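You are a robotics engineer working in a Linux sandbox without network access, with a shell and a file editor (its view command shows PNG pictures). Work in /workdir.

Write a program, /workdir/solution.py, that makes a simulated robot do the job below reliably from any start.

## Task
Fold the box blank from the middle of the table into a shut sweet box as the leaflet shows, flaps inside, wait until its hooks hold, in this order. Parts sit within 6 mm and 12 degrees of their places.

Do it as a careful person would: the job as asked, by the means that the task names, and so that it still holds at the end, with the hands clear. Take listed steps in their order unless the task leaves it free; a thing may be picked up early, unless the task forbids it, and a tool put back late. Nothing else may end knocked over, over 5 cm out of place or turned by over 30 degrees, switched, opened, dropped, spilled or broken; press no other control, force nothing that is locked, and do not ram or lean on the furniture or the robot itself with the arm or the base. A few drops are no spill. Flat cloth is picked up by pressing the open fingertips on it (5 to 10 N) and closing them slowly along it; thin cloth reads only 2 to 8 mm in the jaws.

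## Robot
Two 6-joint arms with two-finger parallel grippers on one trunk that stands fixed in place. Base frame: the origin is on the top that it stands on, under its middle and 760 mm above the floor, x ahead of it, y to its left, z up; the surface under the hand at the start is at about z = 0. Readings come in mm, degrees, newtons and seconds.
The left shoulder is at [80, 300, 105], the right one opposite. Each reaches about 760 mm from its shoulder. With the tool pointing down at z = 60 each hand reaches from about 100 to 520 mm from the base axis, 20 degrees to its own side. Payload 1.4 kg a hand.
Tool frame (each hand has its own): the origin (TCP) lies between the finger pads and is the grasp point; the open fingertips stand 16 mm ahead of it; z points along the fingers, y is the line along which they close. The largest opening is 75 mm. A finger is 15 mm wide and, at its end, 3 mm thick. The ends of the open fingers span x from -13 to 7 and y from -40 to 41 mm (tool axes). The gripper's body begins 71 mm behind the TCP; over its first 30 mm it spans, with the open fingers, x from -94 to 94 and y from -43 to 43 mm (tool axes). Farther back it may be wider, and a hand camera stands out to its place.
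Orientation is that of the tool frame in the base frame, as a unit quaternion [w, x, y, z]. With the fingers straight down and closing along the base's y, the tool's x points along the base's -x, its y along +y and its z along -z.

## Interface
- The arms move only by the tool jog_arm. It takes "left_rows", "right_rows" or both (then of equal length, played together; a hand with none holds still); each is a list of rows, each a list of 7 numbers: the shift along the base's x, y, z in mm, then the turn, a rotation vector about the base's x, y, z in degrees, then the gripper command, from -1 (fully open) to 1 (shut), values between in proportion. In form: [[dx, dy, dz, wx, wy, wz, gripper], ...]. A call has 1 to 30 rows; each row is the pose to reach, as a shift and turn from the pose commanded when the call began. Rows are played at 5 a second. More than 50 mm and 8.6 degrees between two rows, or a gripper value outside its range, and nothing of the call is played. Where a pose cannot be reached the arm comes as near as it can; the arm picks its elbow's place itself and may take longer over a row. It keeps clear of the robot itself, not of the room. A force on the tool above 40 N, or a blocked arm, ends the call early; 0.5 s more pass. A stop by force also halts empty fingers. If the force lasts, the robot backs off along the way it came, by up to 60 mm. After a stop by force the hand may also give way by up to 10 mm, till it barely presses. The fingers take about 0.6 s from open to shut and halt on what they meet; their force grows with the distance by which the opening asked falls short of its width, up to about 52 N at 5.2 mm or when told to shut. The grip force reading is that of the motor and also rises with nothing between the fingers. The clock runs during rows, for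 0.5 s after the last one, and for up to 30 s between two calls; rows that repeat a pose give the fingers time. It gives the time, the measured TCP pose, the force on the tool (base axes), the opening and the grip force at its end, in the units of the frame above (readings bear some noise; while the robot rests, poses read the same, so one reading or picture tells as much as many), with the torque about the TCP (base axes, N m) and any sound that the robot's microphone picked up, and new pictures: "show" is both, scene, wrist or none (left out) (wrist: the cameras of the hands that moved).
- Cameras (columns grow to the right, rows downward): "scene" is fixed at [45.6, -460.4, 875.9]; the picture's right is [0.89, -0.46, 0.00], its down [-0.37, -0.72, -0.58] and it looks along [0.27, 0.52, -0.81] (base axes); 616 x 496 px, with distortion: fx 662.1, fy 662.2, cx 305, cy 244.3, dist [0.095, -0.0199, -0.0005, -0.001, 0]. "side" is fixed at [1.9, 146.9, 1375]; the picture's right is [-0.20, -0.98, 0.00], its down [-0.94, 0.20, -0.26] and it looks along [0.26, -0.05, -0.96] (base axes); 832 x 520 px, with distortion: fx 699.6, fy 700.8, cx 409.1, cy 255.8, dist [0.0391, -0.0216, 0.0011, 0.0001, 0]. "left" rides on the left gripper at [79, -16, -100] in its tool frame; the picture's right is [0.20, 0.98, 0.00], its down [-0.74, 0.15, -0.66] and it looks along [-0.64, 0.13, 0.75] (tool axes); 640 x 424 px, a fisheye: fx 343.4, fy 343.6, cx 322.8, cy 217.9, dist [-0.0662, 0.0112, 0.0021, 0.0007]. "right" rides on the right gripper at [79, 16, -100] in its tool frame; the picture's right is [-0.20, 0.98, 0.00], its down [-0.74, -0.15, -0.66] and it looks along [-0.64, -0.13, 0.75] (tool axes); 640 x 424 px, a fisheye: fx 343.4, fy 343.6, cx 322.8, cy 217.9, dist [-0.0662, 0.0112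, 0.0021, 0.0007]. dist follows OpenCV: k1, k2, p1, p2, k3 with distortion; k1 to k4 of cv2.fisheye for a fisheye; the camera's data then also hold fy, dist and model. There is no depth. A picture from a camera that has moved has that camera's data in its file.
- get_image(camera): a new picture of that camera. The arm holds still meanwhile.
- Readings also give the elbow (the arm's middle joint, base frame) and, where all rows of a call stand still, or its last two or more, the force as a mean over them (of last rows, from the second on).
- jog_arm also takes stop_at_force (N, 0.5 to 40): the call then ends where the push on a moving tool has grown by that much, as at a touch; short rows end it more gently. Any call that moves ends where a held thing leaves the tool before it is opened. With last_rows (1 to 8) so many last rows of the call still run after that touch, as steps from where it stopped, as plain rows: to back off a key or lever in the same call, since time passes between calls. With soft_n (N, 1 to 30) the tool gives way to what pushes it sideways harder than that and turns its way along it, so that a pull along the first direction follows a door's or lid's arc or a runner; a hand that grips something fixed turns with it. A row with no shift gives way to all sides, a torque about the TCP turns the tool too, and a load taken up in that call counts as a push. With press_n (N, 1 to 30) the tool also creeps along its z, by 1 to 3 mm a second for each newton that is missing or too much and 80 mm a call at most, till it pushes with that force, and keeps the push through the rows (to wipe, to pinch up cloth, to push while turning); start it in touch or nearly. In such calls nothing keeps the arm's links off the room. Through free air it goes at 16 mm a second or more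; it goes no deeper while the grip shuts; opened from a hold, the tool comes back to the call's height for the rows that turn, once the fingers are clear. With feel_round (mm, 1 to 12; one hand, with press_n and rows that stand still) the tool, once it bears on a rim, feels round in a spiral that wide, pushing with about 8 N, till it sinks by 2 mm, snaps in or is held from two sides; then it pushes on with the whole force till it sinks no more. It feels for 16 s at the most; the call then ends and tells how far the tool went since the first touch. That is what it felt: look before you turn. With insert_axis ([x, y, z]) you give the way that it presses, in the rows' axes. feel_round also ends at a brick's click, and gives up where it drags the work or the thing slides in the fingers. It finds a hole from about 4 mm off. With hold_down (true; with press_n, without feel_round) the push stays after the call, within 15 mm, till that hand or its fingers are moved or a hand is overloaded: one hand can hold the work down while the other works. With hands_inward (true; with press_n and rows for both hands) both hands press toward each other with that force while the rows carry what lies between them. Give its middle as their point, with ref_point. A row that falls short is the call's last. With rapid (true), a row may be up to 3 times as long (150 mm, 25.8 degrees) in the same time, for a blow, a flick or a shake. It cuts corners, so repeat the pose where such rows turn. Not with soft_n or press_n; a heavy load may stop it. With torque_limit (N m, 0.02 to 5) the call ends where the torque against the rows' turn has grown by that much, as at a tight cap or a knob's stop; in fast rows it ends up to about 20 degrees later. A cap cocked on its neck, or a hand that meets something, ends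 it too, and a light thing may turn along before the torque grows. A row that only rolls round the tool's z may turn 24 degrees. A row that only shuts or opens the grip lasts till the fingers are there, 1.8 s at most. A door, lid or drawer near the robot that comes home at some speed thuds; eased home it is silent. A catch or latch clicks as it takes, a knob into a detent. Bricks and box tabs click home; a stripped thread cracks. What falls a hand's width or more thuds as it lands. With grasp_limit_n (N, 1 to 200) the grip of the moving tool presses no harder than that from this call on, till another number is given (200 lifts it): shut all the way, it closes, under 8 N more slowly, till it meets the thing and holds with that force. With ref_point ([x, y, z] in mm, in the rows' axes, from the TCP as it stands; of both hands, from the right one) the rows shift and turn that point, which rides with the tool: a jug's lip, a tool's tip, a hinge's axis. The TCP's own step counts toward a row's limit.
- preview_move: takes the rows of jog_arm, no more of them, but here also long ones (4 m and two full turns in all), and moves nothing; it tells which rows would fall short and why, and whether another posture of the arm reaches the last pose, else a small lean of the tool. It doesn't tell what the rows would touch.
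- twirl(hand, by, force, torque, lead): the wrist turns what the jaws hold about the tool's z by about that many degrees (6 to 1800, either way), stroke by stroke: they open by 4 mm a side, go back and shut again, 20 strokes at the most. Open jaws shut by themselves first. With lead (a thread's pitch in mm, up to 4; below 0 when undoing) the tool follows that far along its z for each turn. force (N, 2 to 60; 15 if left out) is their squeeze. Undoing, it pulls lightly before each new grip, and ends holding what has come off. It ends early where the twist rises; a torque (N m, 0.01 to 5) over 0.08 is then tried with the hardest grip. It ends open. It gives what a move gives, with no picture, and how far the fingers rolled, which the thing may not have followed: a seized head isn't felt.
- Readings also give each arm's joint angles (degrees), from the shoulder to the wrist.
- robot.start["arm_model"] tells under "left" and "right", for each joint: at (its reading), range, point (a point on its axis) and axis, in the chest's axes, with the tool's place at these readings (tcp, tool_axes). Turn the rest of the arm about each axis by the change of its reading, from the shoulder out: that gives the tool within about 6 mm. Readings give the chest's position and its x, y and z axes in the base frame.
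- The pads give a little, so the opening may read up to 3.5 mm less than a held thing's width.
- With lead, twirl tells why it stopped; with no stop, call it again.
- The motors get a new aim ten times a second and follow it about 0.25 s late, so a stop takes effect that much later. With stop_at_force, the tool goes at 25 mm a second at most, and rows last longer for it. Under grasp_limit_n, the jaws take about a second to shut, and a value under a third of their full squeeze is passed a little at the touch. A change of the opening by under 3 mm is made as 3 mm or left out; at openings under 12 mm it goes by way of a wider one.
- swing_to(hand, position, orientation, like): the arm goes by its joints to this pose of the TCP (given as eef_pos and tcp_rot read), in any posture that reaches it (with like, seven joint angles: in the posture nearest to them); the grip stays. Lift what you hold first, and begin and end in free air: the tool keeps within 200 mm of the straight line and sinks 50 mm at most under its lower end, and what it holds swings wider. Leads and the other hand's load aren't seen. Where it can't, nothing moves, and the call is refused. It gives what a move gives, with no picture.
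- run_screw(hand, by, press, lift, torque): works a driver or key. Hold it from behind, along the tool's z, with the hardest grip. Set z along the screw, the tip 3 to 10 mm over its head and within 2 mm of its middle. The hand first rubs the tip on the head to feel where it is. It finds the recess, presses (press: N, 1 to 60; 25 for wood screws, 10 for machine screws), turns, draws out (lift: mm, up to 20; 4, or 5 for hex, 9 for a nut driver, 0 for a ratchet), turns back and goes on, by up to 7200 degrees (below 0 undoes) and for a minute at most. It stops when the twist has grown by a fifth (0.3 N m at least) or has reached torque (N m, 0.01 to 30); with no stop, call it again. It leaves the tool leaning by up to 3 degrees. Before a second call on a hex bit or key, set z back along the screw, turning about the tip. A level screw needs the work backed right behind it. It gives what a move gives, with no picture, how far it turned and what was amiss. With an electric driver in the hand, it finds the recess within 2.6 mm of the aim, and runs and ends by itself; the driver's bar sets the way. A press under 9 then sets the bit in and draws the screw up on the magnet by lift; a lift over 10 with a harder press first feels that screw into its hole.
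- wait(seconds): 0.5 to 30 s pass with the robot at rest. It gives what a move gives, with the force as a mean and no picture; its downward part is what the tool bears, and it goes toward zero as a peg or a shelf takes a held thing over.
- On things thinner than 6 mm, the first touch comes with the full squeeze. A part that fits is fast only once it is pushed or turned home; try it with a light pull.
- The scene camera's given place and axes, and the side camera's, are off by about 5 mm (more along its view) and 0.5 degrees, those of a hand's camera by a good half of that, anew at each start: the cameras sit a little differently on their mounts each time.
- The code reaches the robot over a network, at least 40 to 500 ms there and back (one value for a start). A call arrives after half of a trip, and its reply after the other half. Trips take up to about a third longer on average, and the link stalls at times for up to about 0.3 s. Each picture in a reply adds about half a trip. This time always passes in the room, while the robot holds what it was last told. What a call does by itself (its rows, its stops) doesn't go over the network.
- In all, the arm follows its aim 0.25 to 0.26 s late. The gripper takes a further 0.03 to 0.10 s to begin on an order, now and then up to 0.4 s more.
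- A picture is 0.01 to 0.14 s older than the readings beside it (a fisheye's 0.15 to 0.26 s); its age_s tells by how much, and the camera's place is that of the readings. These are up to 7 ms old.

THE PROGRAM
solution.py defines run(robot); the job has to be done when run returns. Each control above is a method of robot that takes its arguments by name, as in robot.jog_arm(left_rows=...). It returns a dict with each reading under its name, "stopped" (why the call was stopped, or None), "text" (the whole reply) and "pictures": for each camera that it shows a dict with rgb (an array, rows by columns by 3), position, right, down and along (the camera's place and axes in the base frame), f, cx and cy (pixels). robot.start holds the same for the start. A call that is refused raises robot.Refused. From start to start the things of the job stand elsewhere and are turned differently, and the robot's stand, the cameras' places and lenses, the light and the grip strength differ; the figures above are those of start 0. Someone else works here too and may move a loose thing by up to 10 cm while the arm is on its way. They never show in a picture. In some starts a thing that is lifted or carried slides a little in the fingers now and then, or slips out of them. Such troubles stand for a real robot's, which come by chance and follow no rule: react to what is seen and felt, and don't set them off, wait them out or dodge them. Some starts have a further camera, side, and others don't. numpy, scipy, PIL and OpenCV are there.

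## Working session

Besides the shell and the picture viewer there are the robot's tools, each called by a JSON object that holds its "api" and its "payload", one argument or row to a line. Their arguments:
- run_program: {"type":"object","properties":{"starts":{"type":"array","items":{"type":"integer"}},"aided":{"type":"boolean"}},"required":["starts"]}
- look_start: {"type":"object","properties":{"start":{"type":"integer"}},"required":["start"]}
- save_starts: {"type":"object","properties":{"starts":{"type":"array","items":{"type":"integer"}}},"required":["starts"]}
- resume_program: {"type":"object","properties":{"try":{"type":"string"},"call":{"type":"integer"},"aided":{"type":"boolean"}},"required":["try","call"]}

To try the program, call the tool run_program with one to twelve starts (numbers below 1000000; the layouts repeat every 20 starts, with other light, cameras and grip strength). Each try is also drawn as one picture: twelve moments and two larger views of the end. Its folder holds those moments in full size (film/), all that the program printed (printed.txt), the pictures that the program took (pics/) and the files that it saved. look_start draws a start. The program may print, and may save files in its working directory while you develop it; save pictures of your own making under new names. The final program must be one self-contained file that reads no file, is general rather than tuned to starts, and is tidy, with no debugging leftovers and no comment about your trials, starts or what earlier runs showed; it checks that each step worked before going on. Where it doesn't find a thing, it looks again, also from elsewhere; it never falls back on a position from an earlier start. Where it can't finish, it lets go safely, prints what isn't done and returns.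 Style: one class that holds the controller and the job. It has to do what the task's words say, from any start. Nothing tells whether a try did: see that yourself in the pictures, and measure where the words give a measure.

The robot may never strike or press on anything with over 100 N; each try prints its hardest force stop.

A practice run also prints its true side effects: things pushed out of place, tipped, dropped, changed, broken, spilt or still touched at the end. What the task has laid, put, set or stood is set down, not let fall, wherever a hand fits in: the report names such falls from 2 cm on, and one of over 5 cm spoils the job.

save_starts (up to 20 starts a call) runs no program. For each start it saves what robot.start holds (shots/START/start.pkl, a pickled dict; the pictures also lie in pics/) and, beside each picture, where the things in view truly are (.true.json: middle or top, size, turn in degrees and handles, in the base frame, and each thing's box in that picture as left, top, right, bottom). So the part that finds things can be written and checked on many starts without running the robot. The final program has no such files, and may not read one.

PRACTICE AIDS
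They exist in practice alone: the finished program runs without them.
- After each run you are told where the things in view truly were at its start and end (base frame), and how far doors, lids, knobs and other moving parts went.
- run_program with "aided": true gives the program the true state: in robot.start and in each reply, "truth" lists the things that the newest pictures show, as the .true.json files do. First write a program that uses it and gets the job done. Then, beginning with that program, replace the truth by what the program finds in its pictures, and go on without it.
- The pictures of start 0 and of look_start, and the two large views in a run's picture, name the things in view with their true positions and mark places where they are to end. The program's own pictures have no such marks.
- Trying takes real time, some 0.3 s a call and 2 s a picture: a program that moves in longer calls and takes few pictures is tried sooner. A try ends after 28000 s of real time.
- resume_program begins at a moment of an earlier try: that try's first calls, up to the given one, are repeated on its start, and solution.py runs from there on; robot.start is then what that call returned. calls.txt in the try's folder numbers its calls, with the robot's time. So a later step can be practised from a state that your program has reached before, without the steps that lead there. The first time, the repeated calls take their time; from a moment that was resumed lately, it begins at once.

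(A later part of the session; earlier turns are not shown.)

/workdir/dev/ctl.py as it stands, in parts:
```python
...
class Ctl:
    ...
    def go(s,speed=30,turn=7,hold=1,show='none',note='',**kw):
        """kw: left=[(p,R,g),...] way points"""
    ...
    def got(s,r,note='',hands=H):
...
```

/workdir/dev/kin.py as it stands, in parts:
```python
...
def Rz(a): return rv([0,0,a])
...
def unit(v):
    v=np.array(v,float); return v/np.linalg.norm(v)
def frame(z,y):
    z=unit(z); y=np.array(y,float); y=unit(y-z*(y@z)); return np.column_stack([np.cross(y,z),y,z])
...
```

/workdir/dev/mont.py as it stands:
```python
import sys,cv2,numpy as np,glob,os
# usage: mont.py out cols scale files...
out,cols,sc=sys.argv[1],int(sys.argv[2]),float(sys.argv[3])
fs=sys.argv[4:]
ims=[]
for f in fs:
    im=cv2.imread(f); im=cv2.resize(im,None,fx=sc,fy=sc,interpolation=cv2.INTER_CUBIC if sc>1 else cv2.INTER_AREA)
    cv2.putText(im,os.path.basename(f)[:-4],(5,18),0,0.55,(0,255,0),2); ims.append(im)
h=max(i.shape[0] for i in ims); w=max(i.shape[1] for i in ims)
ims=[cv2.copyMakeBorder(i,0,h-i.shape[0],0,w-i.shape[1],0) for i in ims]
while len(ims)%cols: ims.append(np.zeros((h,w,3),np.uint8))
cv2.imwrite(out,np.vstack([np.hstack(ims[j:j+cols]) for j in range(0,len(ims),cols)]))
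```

View /workdir/tmp/m.png

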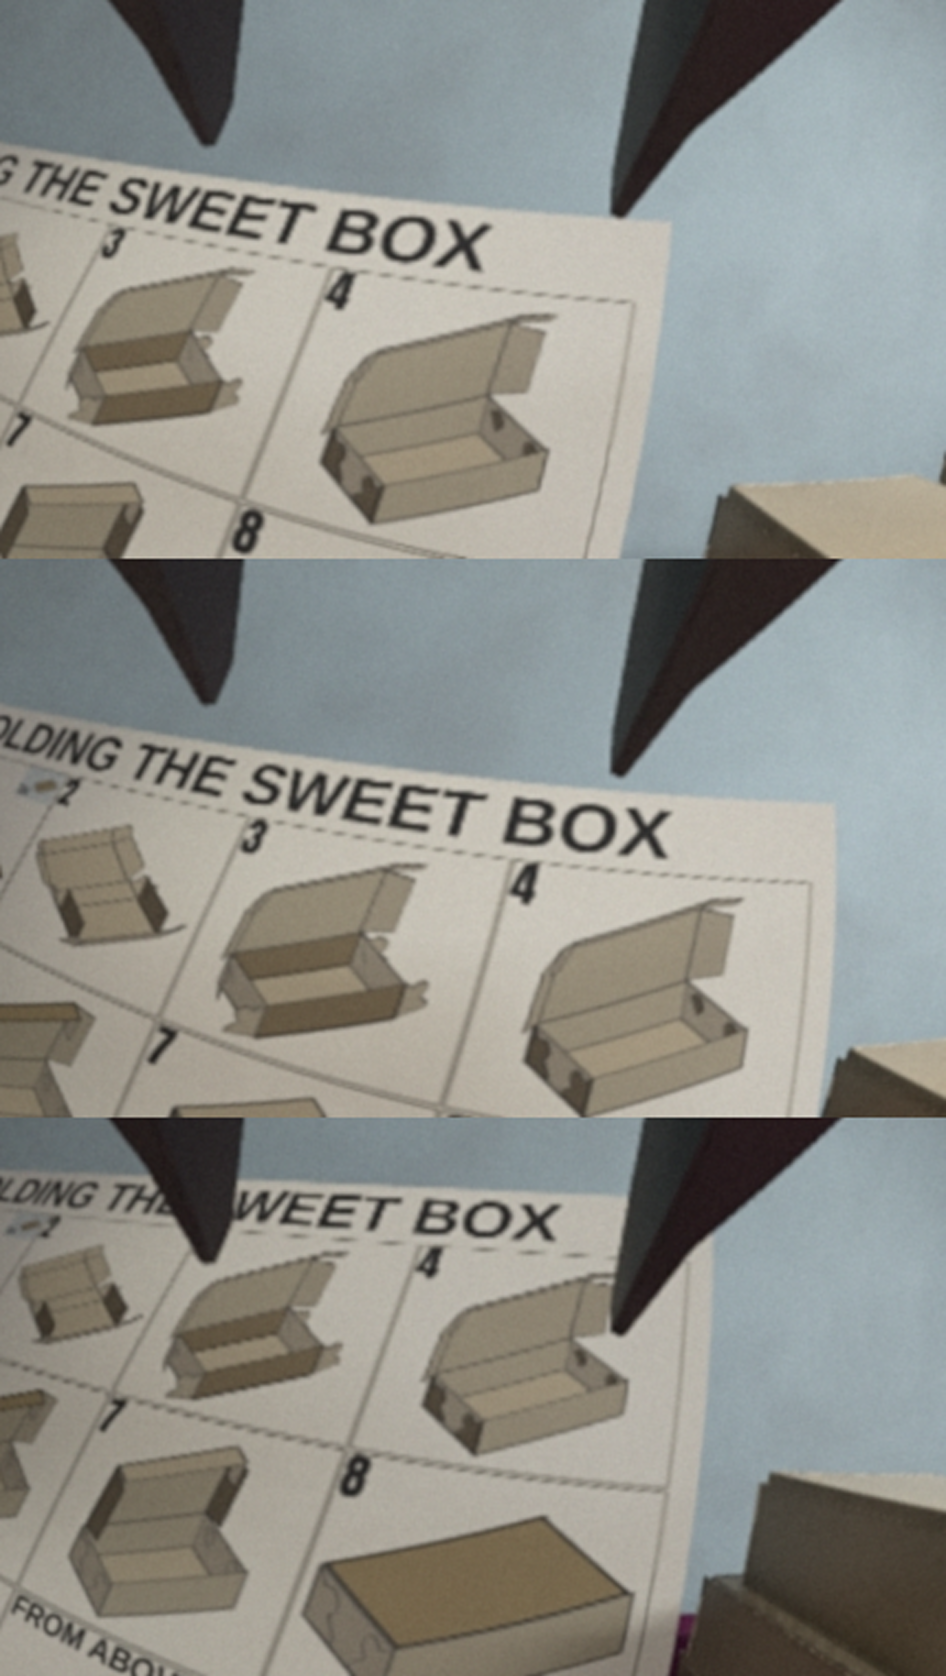

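View /workdir/tmp/m2.png

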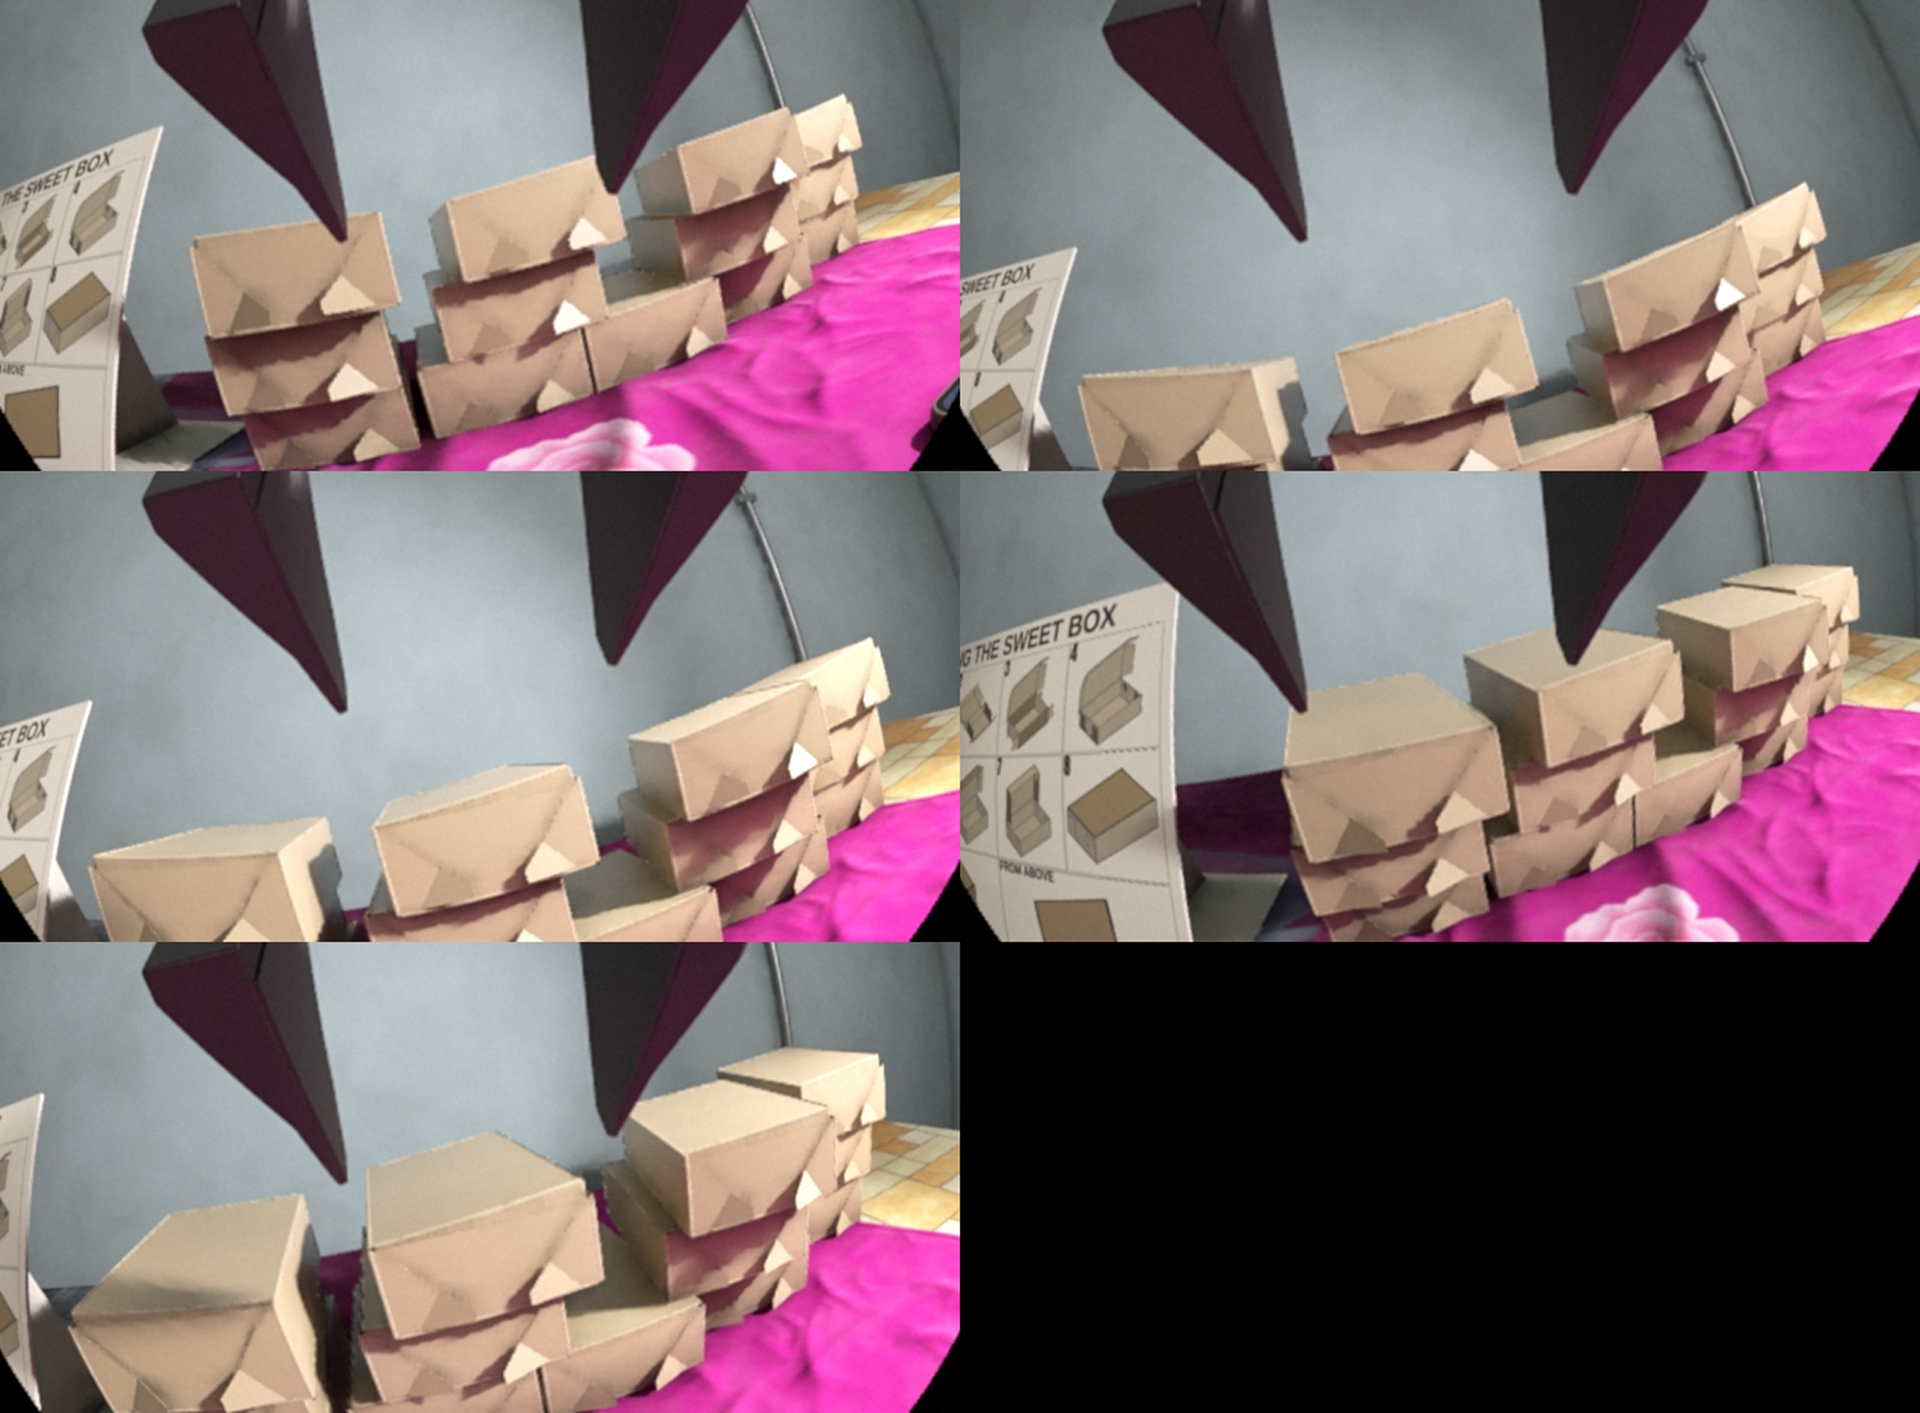

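```bash
cd /workdir
cat >> dev/ctl.py <<'EOF'
class BoxF:
    def __init__(s,r):
        b=min((x for x in r['truth'] if x['name']=='box blank'),key=lambda x:x['centre'][1])
        s.o=np.array([b['centre'][0],b['centre'][1],0.]); s.R=Rz(b['yaw']+90)
    def P(s,u,v,w): return s.o+s.R@np.array([u,v,w],float)
    def D(s,u,v,w): return s.R@np.array([u,v,w],float)
    def tip(s,p,z=(0,0,-1),y=(0,1,0),g=None):
        R=frame(s.D(*z),s.D(*y)); return (s.P(*p)-16*R[:,2],R,g)
EOF
cat > solution.py <<'EOF'
import sys; sys.path.insert(0,'/workdir/dev')
from ctl import *
def run(robot):
    c=Ctl(robot); B=BoxF(robot.start)
    keep=['near end wall','box blank']
    def tr(r):
        print('    T:','; '.join(f"{x['name']} {x['now']}" if 'now' in x else f"{x['centre']} {x['yaw']} t{x['tilt']}" for x in r['truth'] if x['name'] in keep and x['centre'][1]<290 and x['centre'][0]<520))
    c.truth=tr
    zl=(0.2,-0.3,-1); zr=(-0.0,0.25,-1)
    c.go(left=B.tip((40,20,90),zl,g=1),right=B.tip((-155,-10,90),zr,g=1),show='both')
    c.go(left=B.tip((40,20,-3),zl),right=B.tip((-155,-10,8),zr),speed=15,show='both')
    for du,z in [(0,10),(10,25),(25,25),(35,15)]:
        c.go(right=[B.tip((-110,-10,10),zr),B.tip((-92+du*0.3,-10,z),zr),B.tip((-92+du,-10,z),zr)],speed=10,note=f'push {du}',show='both' if du==25 else 'none')
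        c.go(right=[B.tip((-100,-10,30),zr),B.tip((-150,-10,10),zr)],speed=15,note='off')
        c.got(robot.wait(seconds=5),'wait',[])
    c.go(right=B.tip((-155,-10,90),zr),show='both')
EOF
```

```text
(no output)
```

{"api": "run_program", "payload": {
  "starts": [0],
  "aided": true
}}

```text
start 0: the program ran to its end; ended at 52 s after 15 calls; force stops 0; side effects: blank is still touched; picture: runs/006_start0/film.png
truly, at the start (base frame, mm): box blank middle [290.0, -10.0, 1.0], turned -81.0 degrees; far front hook tab middle [426.0, 342.0, 26.0], turned to 20.0 degrees (shut 90.0, open 0.0); far lid corner tab middle [359.0, 224.0, 14.0], turned to 16.0 degrees (shut 90.0, open 0.0); far front hook tab middle [355.0, 400.0, 12.0], turned to -0.0 degrees (shut 90.0, open 0.0); far end wall middle [478.0, 396.0, 25.0], turned to 22.0 degrees (shut 90.0, open 0.0); front wall middle [342.0, 408.0, 20.0], turned to 13.0 degrees (shut 90.0, open 0.0); near lid corner tab middle [343.0, 399.0, 3.0], turned to 0.0 degrees (shut 90.0, open 0.0); near lid corner tab middle [334.0, 395.0, 2.0], turned to 0.0 degrees (shut 90.0, open 0.0); near lid corner tab middle [337.0, 410.0, 4.0], turned to 0.0 degrees (shut 90.0, open 0.0); mobile phone middle [311.0, -378.0, 5.0], turned -93.0 degrees; far lid side flap middle [367.0, 161.0, 11.0], turned to 33.9 degrees (shut 90.0, open 0.0); near lid corner tab middle [300.0, 392.0, 1.0], turned to 0.0 degrees (shut 90.0, open 0.0); tuck flap middle [256.0, 210.0, 9.0], turned to 34.0 degrees (shut 90.0, open 0.0); box blank middle [392.0, 468.0, 16.0], turned -130.0 degrees; near lid side flap middle [603.0, -261.0, 139.0], turned to 88.7 degrees (shut 90.0, open 0.0); front wall middle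 [322.0, 462.0, 14.0], turned to -0.0 degrees (shut 90.0, open 0.0)
truly, at the end (base frame, mm): box blank middle [291.0, -13.0, 1.0], turned -82.0 degrees; back wall middle [280.0, 65.0, 1.0], turned to 0.0 degrees (shut 90.0, open 0.0); far end wall middle [402.0, 3.0, 10.0], turned to 22.8 degrees (shut 90.0, open 0.0); far back hook tab middle [386.0, 78.0, 7.0], turned to 23.0 degrees (shut 90.0, open 0.0); near end wall middle [193.0, -28.0, 23.0], turned to 63.6 degrees (shut 90.0, open 0.0); near front hook tab middle [195.0, -92.0, 22.0], turned to 19.2 degrees (shut 90.0, open 0.0); front wall middle [302.0, -83.0, 20.0], turned to 49.4 degrees (shut 90.0, open 0.0); far front hook tab middle [408.0, -64.0, 20.0], turned to 9.6 degrees (shut 90.0, open 0.0); lid middle [269.0, 142.0, 1.0], turned to -0.0 degrees (shut 90.0, open 0.0); near back hook tab middle [182.0, 49.0, 16.0], turned to 59.4 degrees (shut 90.0, open 0.0); far lid side flap middle [370.0, 158.0, 10.0], turned to 32.0 degrees (shut 90.0, open 0.0); near lid side flap middle [167.0, 128.0, 10.0], turned to 30.1 degrees (shut 90.0, open 0.0); tuck flap middle [259.0, 207.0, 8.0], turned to 31.3 degrees (shut 90.0, open 0.0); far lid corner tab middle [362.0, 221.0, 14.0], turned to 15.7 degrees (shut 90.0, open 0.0); near lid corner tab middle [162.0, 188.0, 20.0], turned to 41.2 degrees (shut 90.0, open 0.0); far lid side flap middle [579.0, -99.0, 84.0], turned to 88.7 degrees (shut 90.0, open 0.0)
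truly, parts that move: far front hook tab turns from 90 (shut) to 0 (open) degrees: 20 at the start, 20 to 20 on the way, 20 at the end; far lid corner tab turns from 90 (shut) to 0 (open) degrees: 16 at the start, 15.7 to 16 on the way, 15.7 at the end; far front hook tab turns from 90 (shut) to 0 (open) degrees: -0 at the start, -0 to -0 on the way, -0 at the end; far end wall turns from 90 (shut) to 0 (open) degrees: 22 at the start, 22 to 23.9 on the way, 22.8 at the end; front wall turns from 90 (shut) to 0 (open) degrees: 13 at the start, 13 to 13 on the way, 13 at the end; near lid corner tab turns from 90 (shut) to 0 (open) degrees: 0 at the start, 0 to 0 on the way, 0 at the end; near lid corner tab turns from 90 (shut) to 0 (open) degrees: 0 at the start, 0 to 0 on the way, 0 at the end; near lid corner tab turns from 90 (shut) to 0 (open) degrees: 0 at the start, 0 to 0 on the way, 0 at the end
#1 t=3.5  | l cmd [322.7  20.  105.1] err [-0.5 -0.9  0.8] [ 0.1  0.3 -0.2] F [-1.5, 1.4, -0.7] w 0.0 | r cmd [139.1 -48.  105.5] err [-0.4 -0.2 -0.3] [0.  0.1 0.2] F [-0.8, -1.3, -0.2] w 0.0
    T: [290.0, -10.0, 1.0] -81.0 t0; near end wall 37.8
#2 t=6.3  | l cmd [322.7  20.   12.1] err [-1.5 -1.3  9. ] [-0.7  0.7 -0.2] F [-1.1, 5.6, 19.5] w 0.0 | r cmd [139.1 -48.   23.5] err [-1.4 -0.2  1. ] [-0.1  0.5 -0. ] F [-0.7, -0.6, 1.9] w 0.0
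    T: [290.0, -10.0, 1.0] -81.0 t0; near end wall 36.1
#3 t=9.4 push 0 | r cmd [201.3 -38.1  25.5] err [-45.5  -8.   18.7] [ 0.1 13.2  0.8] F [-13.3, -3.3, 18.4] w 0.0
    T: [290.0, -10.0, 1.0] -81.0 t0; near end wall 60.3
#4 t=11.6 off | r cmd [144.  -47.2  25.5] err [-1.9  0.2  0.7] [-0.   0.7  0.2] F [1.3, 1.4, 2.8] w 0.0
    > heard: thud, thud
    T: [291.0, -10.0, 1.0] -81.0 t0; near end wall 63.9
#5 t=17.3 wait
    T: [291.0, -11.0, 1.0] -81.0 t0; near end wall 63.6
#6 t=19.9 push 10 | r cmd [211.2 -36.5  40.5] err [-0.7  0.6  0.7] [ 0.   0.3 -0.1] F [-2.1, -1.8, -0.3] w 0.0
    > heard: thud
    T: [291.0, -11.0, 1.0] -81.0 t0; near end wall 125.6
#7 t=22.1 off | r cmd [144.  -47.2  25.5] err [-1.3 -0.1  0.2] [-0.1  0.4  0.2] F [0.4, 1.3, 0.3] w 0.0
    > heard: thud
    T: [291.0, -11.0, 1.0] -81.0 t0; near end wall 66.9
#8 t=27.9 wait
    T: [291.0, -12.0, 1.0] -82.0 t0; near end wall 66.7
#9 t=30.7 push 25 | r cmd [226.  -34.2  40.5] err [-3.1 -1.3  0.5] [-0.3  0.7 -0. ] F [-2.6, -1.5, -0.2] w 0.0
    > heard: thud
    T: [291.0, -12.0, 1.0] -82.0 t0; near end wall 141.3
#10 t=33.4 off | r cmd [144.  -47.2  25.5] err [0.1 0.3 0.7] [-0.1  0.3  0.2] F [1.6, 2.3, -0.5] w 0.0
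    > heard: thud
    T: [291.0, -12.0, 1.0] -82.0 t0; near end wall 68.3
#11 t=39.1 wait
    T: [291.0, -12.0, 1.0] -82.0 t0; near end wall 68.1
#12 t=42.1 push 35 | r cmd [235.9 -32.6  30.5] err [-4.2 -0.8  0.6] [-0.1  1.1  0.1] F [-2.1, -1.9, 0.2] w 0.0
    > heard: thud
    T: [291.0, -13.0, 1.0] -82.0 t0; near end wall 162.4
#13 t=44.7 off | r cmd [144.  -47.2  25.5] err [-0.  -0.7 -0.1] [-0.   0.4  0.2] F [1.3, 1.8, 1.9] w 0.0
    > heard: thud
    T: [291.0, -13.0, 1.0] -82.0 t0; near end wall 68.9
#14 t=50.5 wait
    T: [291.0, -13.0, 1.0] -82.0 t0; near end wall 68.6
#15 t=52.1  | r cmd [139.1 -48.  105.5] err [-0.2  0.8 -0.4] [0.1 0.3 0.2] F [-0.7, -1.1, -2.7] w 0.0
    T: [291.0, -13.0, 1.0] -82.0 t0; near end wall 63.6
```

```bash
cd /workdir; d=$(ls -d runs/* | tail -1); ls $d/pics | grep png | tr '\n' ' '; python3 dev/mont.py tmp/m.png 3 1.0 $(ls $d/pics/*.png | grep -v 000_)
```

```text
000_left.png 000_right.png 000_scene.png 000_side.png 001_left.png 001_right.png 001_scene.png 002_left.png 002_right.png 002_scene.png 012_right.png 012_scene.png 021_right.png 021_scene.png 
```

View /workdir/tmp/m.png

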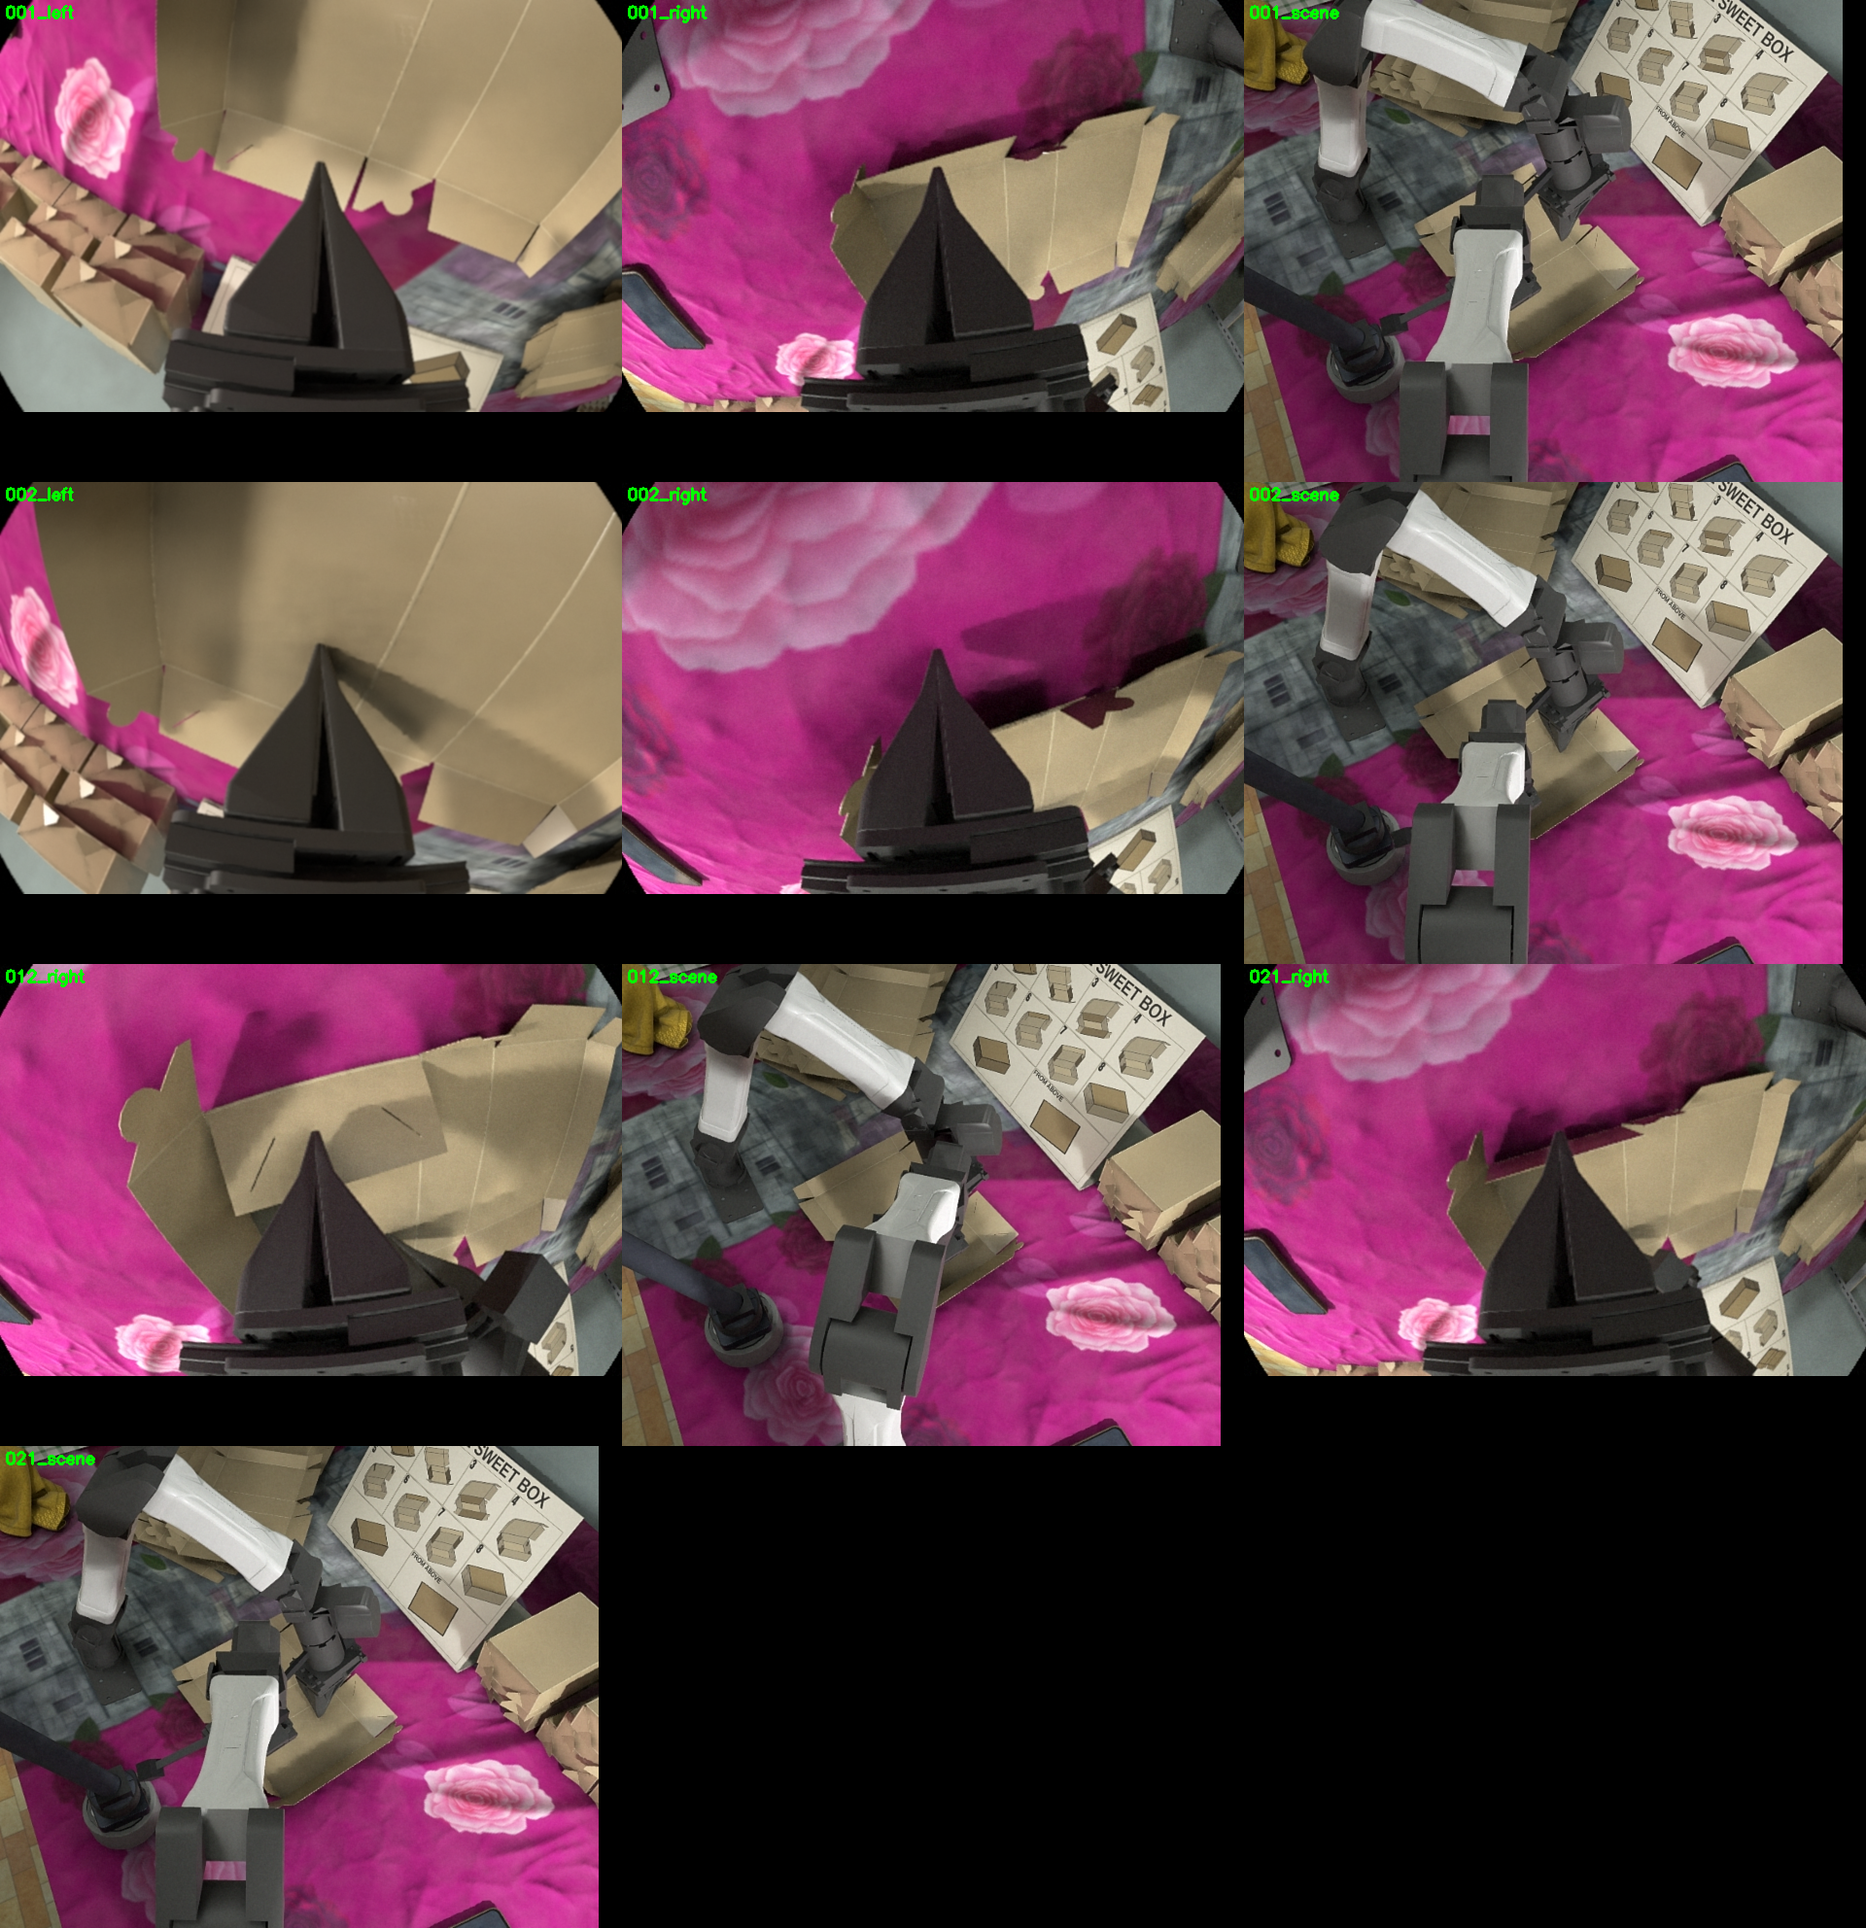

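```bash
cd /workdir; pip list 2>/dev/null | head -40; which gcc g++ cc; cat > solution.py <<'EOF'
import sys; sys.path.insert(0,'/workdir/dev')
from ctl import *
def run(robot):
    c=Ctl(robot); B=BoxF(robot.start)
    keep=['near end wall','near front hook tab']
    def tr(r):
        print('    T:','; '.join(f"{x['name']} {x['now']}" if 'now' in x else f"{x['centre']} {x['yaw']} t{x['tilt']}" for x in r['truth'] if x['name'] in keep and x['centre'][1]<290 and x['centre'][0]<520))
    c.truth=tr
    zl=(0.2,-0.3,-1); zr=(-0.0,0.25,-1)
    c.go(left=B.tip((50,20,90),zl,g=1),right=B.tip((-155,-5,90),zr,g=1))
    c.go(left=B.tip((50,20,2),zl),right=B.tip((-155,-5,16),zr),speed=15)
    def off():
        c.go(right=[B.tip((-160,-5,35),zr)],speed=15,note='off')
    def arc(a,r=50): return B.tip((-89-r*np.cos(np.radians(a))-10,-5,r*np.sin(np.radians(a))-12),zr)
    for a in (50,65,80,95):
        c.go(right=[arc(x) for x in np.arange(35,a+1,5)],speed=10,note=f'push {a}')
        off()
    for hold,(du,z) in [(0,(25,25)),(25,(25,25)),(0,(38,8)),(25,(38,8))]:
        c.go(right=[arc(55),arc(70),B.tip((-92,-5,35),zr),B.tip((-92+du,-5,25),zr),B.tip((-92+du,-5,z),zr)],speed=10,note=f'push {du}')
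        if hold: c.got(robot.wait(seconds=hold),'hold',[])
        c.go(right=[B.tip((-92+du,-5,25),zr),B.tip((-92,-5,35),zr),B.tip((-160,-5,35),zr)],speed=15,note='off')
    c.got(robot.wait(seconds=20),'wait',[])
    c.go(right=B.tip((-165,-10,90),zr))
    c.go(left=B.tip((50,20,90),zl))
    c.got(robot.wait(seconds=20),'wait',[])
EOF
```

```text
which: no gcc in (/usr/local/sbin:/usr/local/bin:/usr/sbin:/usr/bin:/sbin:/bin)
which: no g++ in (/usr/local/sbin:/usr/local/bin:/usr/sbin:/usr/bin:/sbin:/bin)
which: no cc in (/usr/local/sbin:/usr/local/bin:/usr/sbin:/usr/bin:/sbin:/bin)
```

{"api": "run_program", "payload": {
  "starts": [0],
  "aided": true
}}

```text
start 0: the program ran to its end; ended at 147 s after 24 calls; force stops 0; side effects: none; picture: runs/007_start0/film.png
truly, at the start (base frame, mm): box blank middle [290.0, -10.0, 1.0], turned -81.0 degrees; far front hook tab middle [426.0, 342.0, 26.0], turned to 20.0 degrees (shut 90.0, open 0.0); far lid corner tab middle [359.0, 224.0, 14.0], turned to 16.0 degrees (shut 90.0, open 0.0); far front hook tab middle [355.0, 400.0, 12.0], turned to -0.0 degrees (shut 90.0, open 0.0); far end wall middle [478.0, 396.0, 25.0], turned to 22.0 degrees (shut 90.0, open 0.0); front wall middle [342.0, 408.0, 20.0], turned to 13.0 degrees (shut 90.0, open 0.0); near lid corner tab middle [343.0, 399.0, 3.0], turned to 0.0 degrees (shut 90.0, open 0.0); near lid corner tab middle [334.0, 395.0, 2.0], turned to 0.0 degrees (shut 90.0, open 0.0); near lid corner tab middle [337.0, 410.0, 4.0], turned to 0.0 degrees (shut 90.0, open 0.0); mobile phone middle [311.0, -378.0, 5.0], turned -93.0 degrees; far lid side flap middle [367.0, 161.0, 11.0], turned to 33.9 degrees (shut 90.0, open 0.0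); near lid corner tab middle [300.0, 392.0, 1.0], turned to 0.0 degrees (shut 90.0, open 0.0); tuck flap middle [256.0, 210.0, 9.0], turned to 34.0 degrees (shut 90.0, open 0.0); box blank middle [392.0, 468.0, 16.0], turned -130.0 degrees; near lid side flap middle [603.0, -261.0, 139.0], turned to 88.7 degrees (shut 90.0, open 0.0); front wall middle [322.0, 462.0, 14.0], turned to -0.0 degrees (shut 90.0, open 0.0)
truly, at the end (base frame, mm): box blank middle [291.0, -13.0, 1.0], turned -82.0 degrees; near end wall middle [192.0, -27.0, 22.0], turned to 62.3 degrees (shut 90.0, open 0.0); far end wall middle [402.0, 3.0, 9.0], turned to 21.2 degrees (shut 90.0, open 0.0); near front hook tab middle [195.0, -93.0, 21.0], turned to 17.9 degrees (shut 90.0, open 0.0); far back hook tab middle [386.0, 78.0, 7.0], turned to 21.5 degrees (shut 90.0, open 0.0); back wall middle [280.0, 65.0, 1.0], turned to 0.0 degrees (shut 90.0, open 0.0); near back hook tab middle [181.0, 49.0, 15.0], turned to 55.6 degrees (shut 90.0, open 0.0); far front hook tab middle [408.0, -65.0, 19.0], turned to 8.9 degrees (shut 90.0, open 0.0); front wall middle [302.0, -84.0, 19.0], turned to 46.1 degrees (shut 90.0, open 0.0); far lid side flap middle [371.0, 158.0, 9.0], turned to 29.2 degrees (shut 90.0, open 0.0); lid middle [269.0, 142.0, 1.0], turned to -0.0 degrees (shut 90.0, open 0.0); near lid side flap middle [167.0, 129.0, 9.0], turned to 27.4 degrees (shut 90.0, open 0.0); far lid corner tab middle [362.0, 222.0, 13.0], turned to 15.3 degrees (shut 90.0, open 0.0); tuck flap middle [260.0, 208.0, 8.0], turned to 27.6 degrees (shut 90.0, open 0.0); near lid corner tab middle [162.0, 190.0, 19.0], turned to 40.2 degrees (shut 90.0, open 0.0); far lid side flap middle [558.0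, -111.0, 137.0], turned to 88.7 degrees (shut 90.0, open 0.0)
truly, parts that move: far front hook tab turns from 90 (shut) to 0 (open) degrees: 20 at the start, 20 to 20 on the way, 20 at the end; far lid corner tab turns from 90 (shut) to 0 (open) degrees: 16 at the start, 15.3 to 16 on the way, 15.3 at the end; far front hook tab turns from 90 (shut) to 0 (open) degrees: -0 at the start, -0 to -0 on the way, -0 at the end; far end wall turns from 90 (shut) to 0 (open) degrees: 22 at the start, 21.2 to 23.9 on the way, 21.2 at the end; front wall turns from 90 (shut) to 0 (open) degrees: 13 at the start, 13 to 13 on the way, 13 at the end; near lid corner tab turns from 90 (shut) to 0 (open) degrees: 0 at the start, 0 to 0 on the way, 0 at the end; near lid corner tab turns from 90 (shut) to 0 (open) degrees: 0 at the start, 0 to 0 on the way, 0 at the end; near lid corner tab turns from 90 (shut) to 0 (open) degrees: 0 at the start, 0 to 0 on the way, 0 at the end
 50.5] err [ 0.1 -0.4 -0.1] [-0.1  0.1  0.2] F [1.9, 1.0, 0.4] w 0.0
    T: near end wall 43.0; near front hook tab 19.7
#9 t=22.9 push 95 | r cmd [197.9 -33.6  53.3] err [-2.4  0.1  0.4] [-0.1  0.5 -0. ] F [-2.2, -1.9, -0.7] w 0.0
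    > heard: thud
    T: near end wall 102.2; near front hook tab 19.7
#10 t=24.9 off | r cmd [133.4 -43.8  50.5] err [-0.4 -0.9 -0.5] [-0.1  0.1  0.2] F [1.2, 1.4, -0.1] w 0.0
    > heard: thud
    T: near end wall 50.3; near front hook tab 19.6
#11 t=28.4 push 25 | r cmd [225.2 -29.3  40.5] err [-3.3 -0.5  0.3] [-0.2  1.   0. ] F [-3.3, -1.2, -0.1] w 0.0
    > heard: thud
    T: near end wall 141.1; near front hook tab 19.6
#12 t=31.0 off | r cmd [133.4 -43.8  50.5] err [-1.3 -0.3 -0.2] [-0.1  0.1  0.3] F [2.0, 1.1, -0.4] w 0.0
    > heard: thud
    T: near end wall 63.6; near front hook tab 19.5
#13 t=34.6 push 25 | r cmd [225.2 -29.3  40.5] err [-2.9 -1.1  0.8] [-0.4  0.6 -0. ] F [-3.0, -1.7, 0.1] w 0.0
    > heard: thud
    T: near end wall 141.4; near front hook tab 19.5
#14 t=60.4 hold
    T: near end wall 141.7; near front hook tab 19.0
#15 t=63.0 off | r cmd [133.4 -43.8  50.5] err [-0.1 -0.1  0.3] [-0.2  0.1  0.2] F [1.6, 1.2, 0.0] w 0.0
    > heard: thud
    T: near end wall 63.6; near front hook tab 19.0
#16 t=67.0 push 38 | r cmd [238.1 -27.2  23.5] err [-0.3  0.4  1.2] [ 0.  -0.1 -0.1] F [-1.8, -1.6, 0.9] w 0.0
    > heard: thud
    T: near end wall 173.7; near front hook tab 18.9
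#17 t=70.0 off | r cmd [133.4 -43.8  50.5] err [-0.5 -0.2 -0.4] [-0.2  0.1  0.2] F [1.4, 1.4, 0.0] w 0.0
    > heard: thud
    T: near end wall 63.6; near front hook tab 18.8
#18 t=74.0 push 38 | r cmd [238.1 -27.2  23.5] err [-0.5  0.4  0.7] [-0.1  0.   0. ] F [0.7, -0.2, 2.7] w 0.0
    > heard: thud
    T: near end wall 174.2; near front hook tab 18.8
#19 t=99.8 hold
    T: near end wall 174.9; near front hook tab 18.3
#20 t=102.8 off | r cmd [133.4 -43.8  50.5] err [-1.  -0.4  0.4] [-0.2  0.2  0.2] F [1.2, 1.4, 0.4] w 0.0
    > heard: thud
    T: near end wall 63.6; near front hook tab 18.3
#21 t=123.6 wait
    T: near end wall 62.5; near front hook tab 17.9
#22 t=124.9  | r cmd [129.2 -49.5 105.5] err [-0.9  0.4 -0.4] [-0.1  0.1  0.3] F [1.0, -1.0, -2.1] w 0.0
    T: near end wall 62.4; near front hook tab 17.9
#23 t=126.5  | l cmd [332.6  21.6 105.1] err [-0.4 -1.   0. ] [-0.1  0.1 -0.2] F [-0.5, -0.1, -1.2] w 0.0
    T: near end wall 62.3; near front hook tab 17.9
#24 t=147.3 wait
    T: near end wall 62.3; near front hook tab 17.9
```

```bash
cd /workdir; d=$(ls -d runs/* | tail -1); head -24 $d/printed.txt | cut -c1-150
```

```text
#1 t=3.5  | l cmd [332.6  21.6 105.1] err [-0.2 -0.4  0.4] [-0.1  0.  -0.1] F [2.7, -2.5, 1.9] w 0.0 | r cmd [138.3 -43.  105.5] err [-0.2 -0.6 -0.1] 
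    T: near end wall 37.8; near front hook tab 20.0
#2 t=5.7  | l cmd [332.6  21.6  17.1] err [-1.5 -0.6  5.4] [-0.5  0.2 -0.2] F [0.8, 0.5, 11.5] w 0.0 | r cmd [138.3 -43.   31.5] err [-0.6  0.2 -0. ] 
    T: near end wall 37.8; near front hook tab 20.0
#3 t=7.7 push 50 | r cmd [161.9 -39.3  41.8] err [-5.9 -1.1  1.5] [-0.1  1.5  0.2] F [-2.6, -2.6, 1.1] w 0.0
    T: near end wall 57.7; near front hook tab 19.9
#4 t=9.3 off | r cmd [133.4 -43.8  50.5] err [0.  0.2 0.1] [-0.1  0.1  0.2] F [1.8, 0.8, 0.0] w 0.0
    T: near end wall 40.5; near front hook tab 19.9
#5 t=12.1 push 65 | r cmd [172.7 -37.6  48.8] err [-6.2 -1.6  1.9] [-0.2  1.7  0.2] F [-4.8, -2.4, 3.4] w 0.0
    T: near end wall 66.4; near front hook tab 19.9
#6 t=13.7 off | r cmd [133.4 -43.8  50.5] err [ 0.  -0.4  0.5] [-0.2  0.2  0.2] F [0.5, 1.4, 1.0] w 0.0
    T: near end wall 40.7; near front hook tab 19.8
#7 t=17.1 push 80 | r cmd [185.  -35.6  52.8] err [-5.3 -1.8  1.8] [-0.2  1.4  0.1] F [-3.1, -2.5, 2.2] w 0.0
    T: near end wall 82.5; near front hook tab 19.8
#8 t=18.9 off | r cmd [133.4 -43.8  50.5] err [ 0.1 -0.4 -0.1] [-0.1  0.1  0.2] F [1.9, 1.0, 0.4] w 0.0
    T: near end wall 43.0; near front hook tab 19.7
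#9 t=22.9 push 95 | r cmd [197.9 -33.6  53.3] err [-2.4  0.1  0.4] [-0.1  0.5 -0. ] F [-2.2, -1.9, -0.7] w 0.0
    > heard: thud
    T: near end wall 102.2; near front hook tab 19.7
#10 t=24.9 off | r cmd [133.4 -43.8  50.5] err [-0.4 -0.9 -0.5] [-0.1  0.1  0.2] F [1.2, 1.4, -0.1] w 0.0
    > heard: thud
    T: near end wall 50.3; near front hook tab 19.6
#11 t=28.4 push 25 | r cmd [225.2 -29.3  40.5] err [-3.3 -0.5  0.3] [-0.2  1.   0. ] F [-3.3, -1.2, -0.1] w 0.0
    > heard: thud
```

```bash
cd /workdir
python3 - <<'EOF'
import pickle,numpy as np,sys
sys.path.insert(0,'dev')
from kin import *
seen={}
for run in ('004_start0','003_start0'):
  for r in pickle.load(open(f'runs/{run}/log.pkl','rb')):
    for x in r['truth']:
        if 'now' in x and x['centre'][1]<290 and x['centre'][0]<520: seen[x['name']]=x
R=Rz(9); o=np.array([290,-10,0])
for n,x in sorted(seen.items()):
    f=lambda p:(R.T@(np.array(p)-o)).round(1)
    print(n,x['now'],'piv',f(x['pivot']),'cen',f(x['centre']),'hand',f(x['handles'][0]),'ax',(R.T@x['axis']).round(2), 'd',np.linalg.norm(np.cross(f(x['centre'])-f(x['pivot']),R.T@unit(x['axis']))).round(1))
EOF
```

```text
back wall -1.4 piv [ 0.4 53.6  2. ] cen [ 0.3 78.9  1. ] hand [ 0.4 98.2  1. ] ax [ 1.   -0.01  0.  ] d 25.3
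far back hook tab 24.0 piv [90.4 78.8  1. ] cen [107.2  76.2   8. ] hand [121.8  78.9  15. ] ax [-0.01 -1.    0.02] d 18.2
far end wall 23.9 piv [89.  -0.9  1. ] cen [111.3  -0.4  11. ] hand [128.4  -1.1  18. ] ax [-0.01 -1.   -0.01] d 24.4
far front hook tab 10.0 piv [ 90. -71.  20.] cen [106.9 -66.5  20. ] hand [123.2 -66.1  24. ] ax [ 0.   -0.63  0.78] d 17.3
far lid corner tab 16.0 piv [ 86.8 222.2   9. ] cen [104.8 220.3  14. ] hand [119.4 217.   17. ] ax [ 0.   -0.83 -0.56] d 18.7
far lid side flap 33.9 piv [ 87.7 157.2   1. ] cen [102.8 156.8  11. ] hand [114.  157.1  18. ] ax [-0.01 -1.    0.  ] d 18.1
front wall 51.5 piv [ -0.4 -53.6   1. ] cen [  0.1 -69.9  20. ] hand [ -0.8 -81.9  35. ] ax [-1.    0.01  0.  ] d 25.0
lid 1.0 piv [  0.3 104.2   1. ] cen [  0.5 156.8   1. ] hand [  1.  204.4   1. ] ax [ 1.   -0.01  0.  ] d 52.6
near back hook tab 61.9 piv [-89.6  80.    1. ] cen [-98.1  77.3  17. ] hand [-105.7   80.5   31. ] ax [ 0.01  1.   -0.02] d 18.1
near end wall 37.8 piv [-89.    0.9   1. ] cen [-1.083e+02 -1.000e-01  1.600e+01] hand [-123.5    0.3   27. ] ax [0.01 1.   0.01] d 24.4
near front hook tab 20.0 piv [-91.  -69.6  20. ] cen [-107.2  -63.    22. ] hand [-123.   -60.5   28. ] ax [-0.    0.63 -0.78] d 17.4
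near lid corner tab 41.9 piv [-84.2 222.9   9. ] cen [-98.1 218.   20. ] hand [-109.4  210.7   28. ] ax [-0.    0.83  0.56] d 18.3
near lid side flap 31.9 piv [-86.3 158.4   1. ] cen [-101.6  157.8   10. ] hand [-112.6  158.6   17. ] ax [0.01 1.   0.  ] d 17.7
tuck flap 34.0 piv [  0.9 210.4   1. ] cen [  0.8 222.6   9. ] hand [  0.9 229.7  14. ] ax [ 1.   -0.01  0.  ] d 14.6
```

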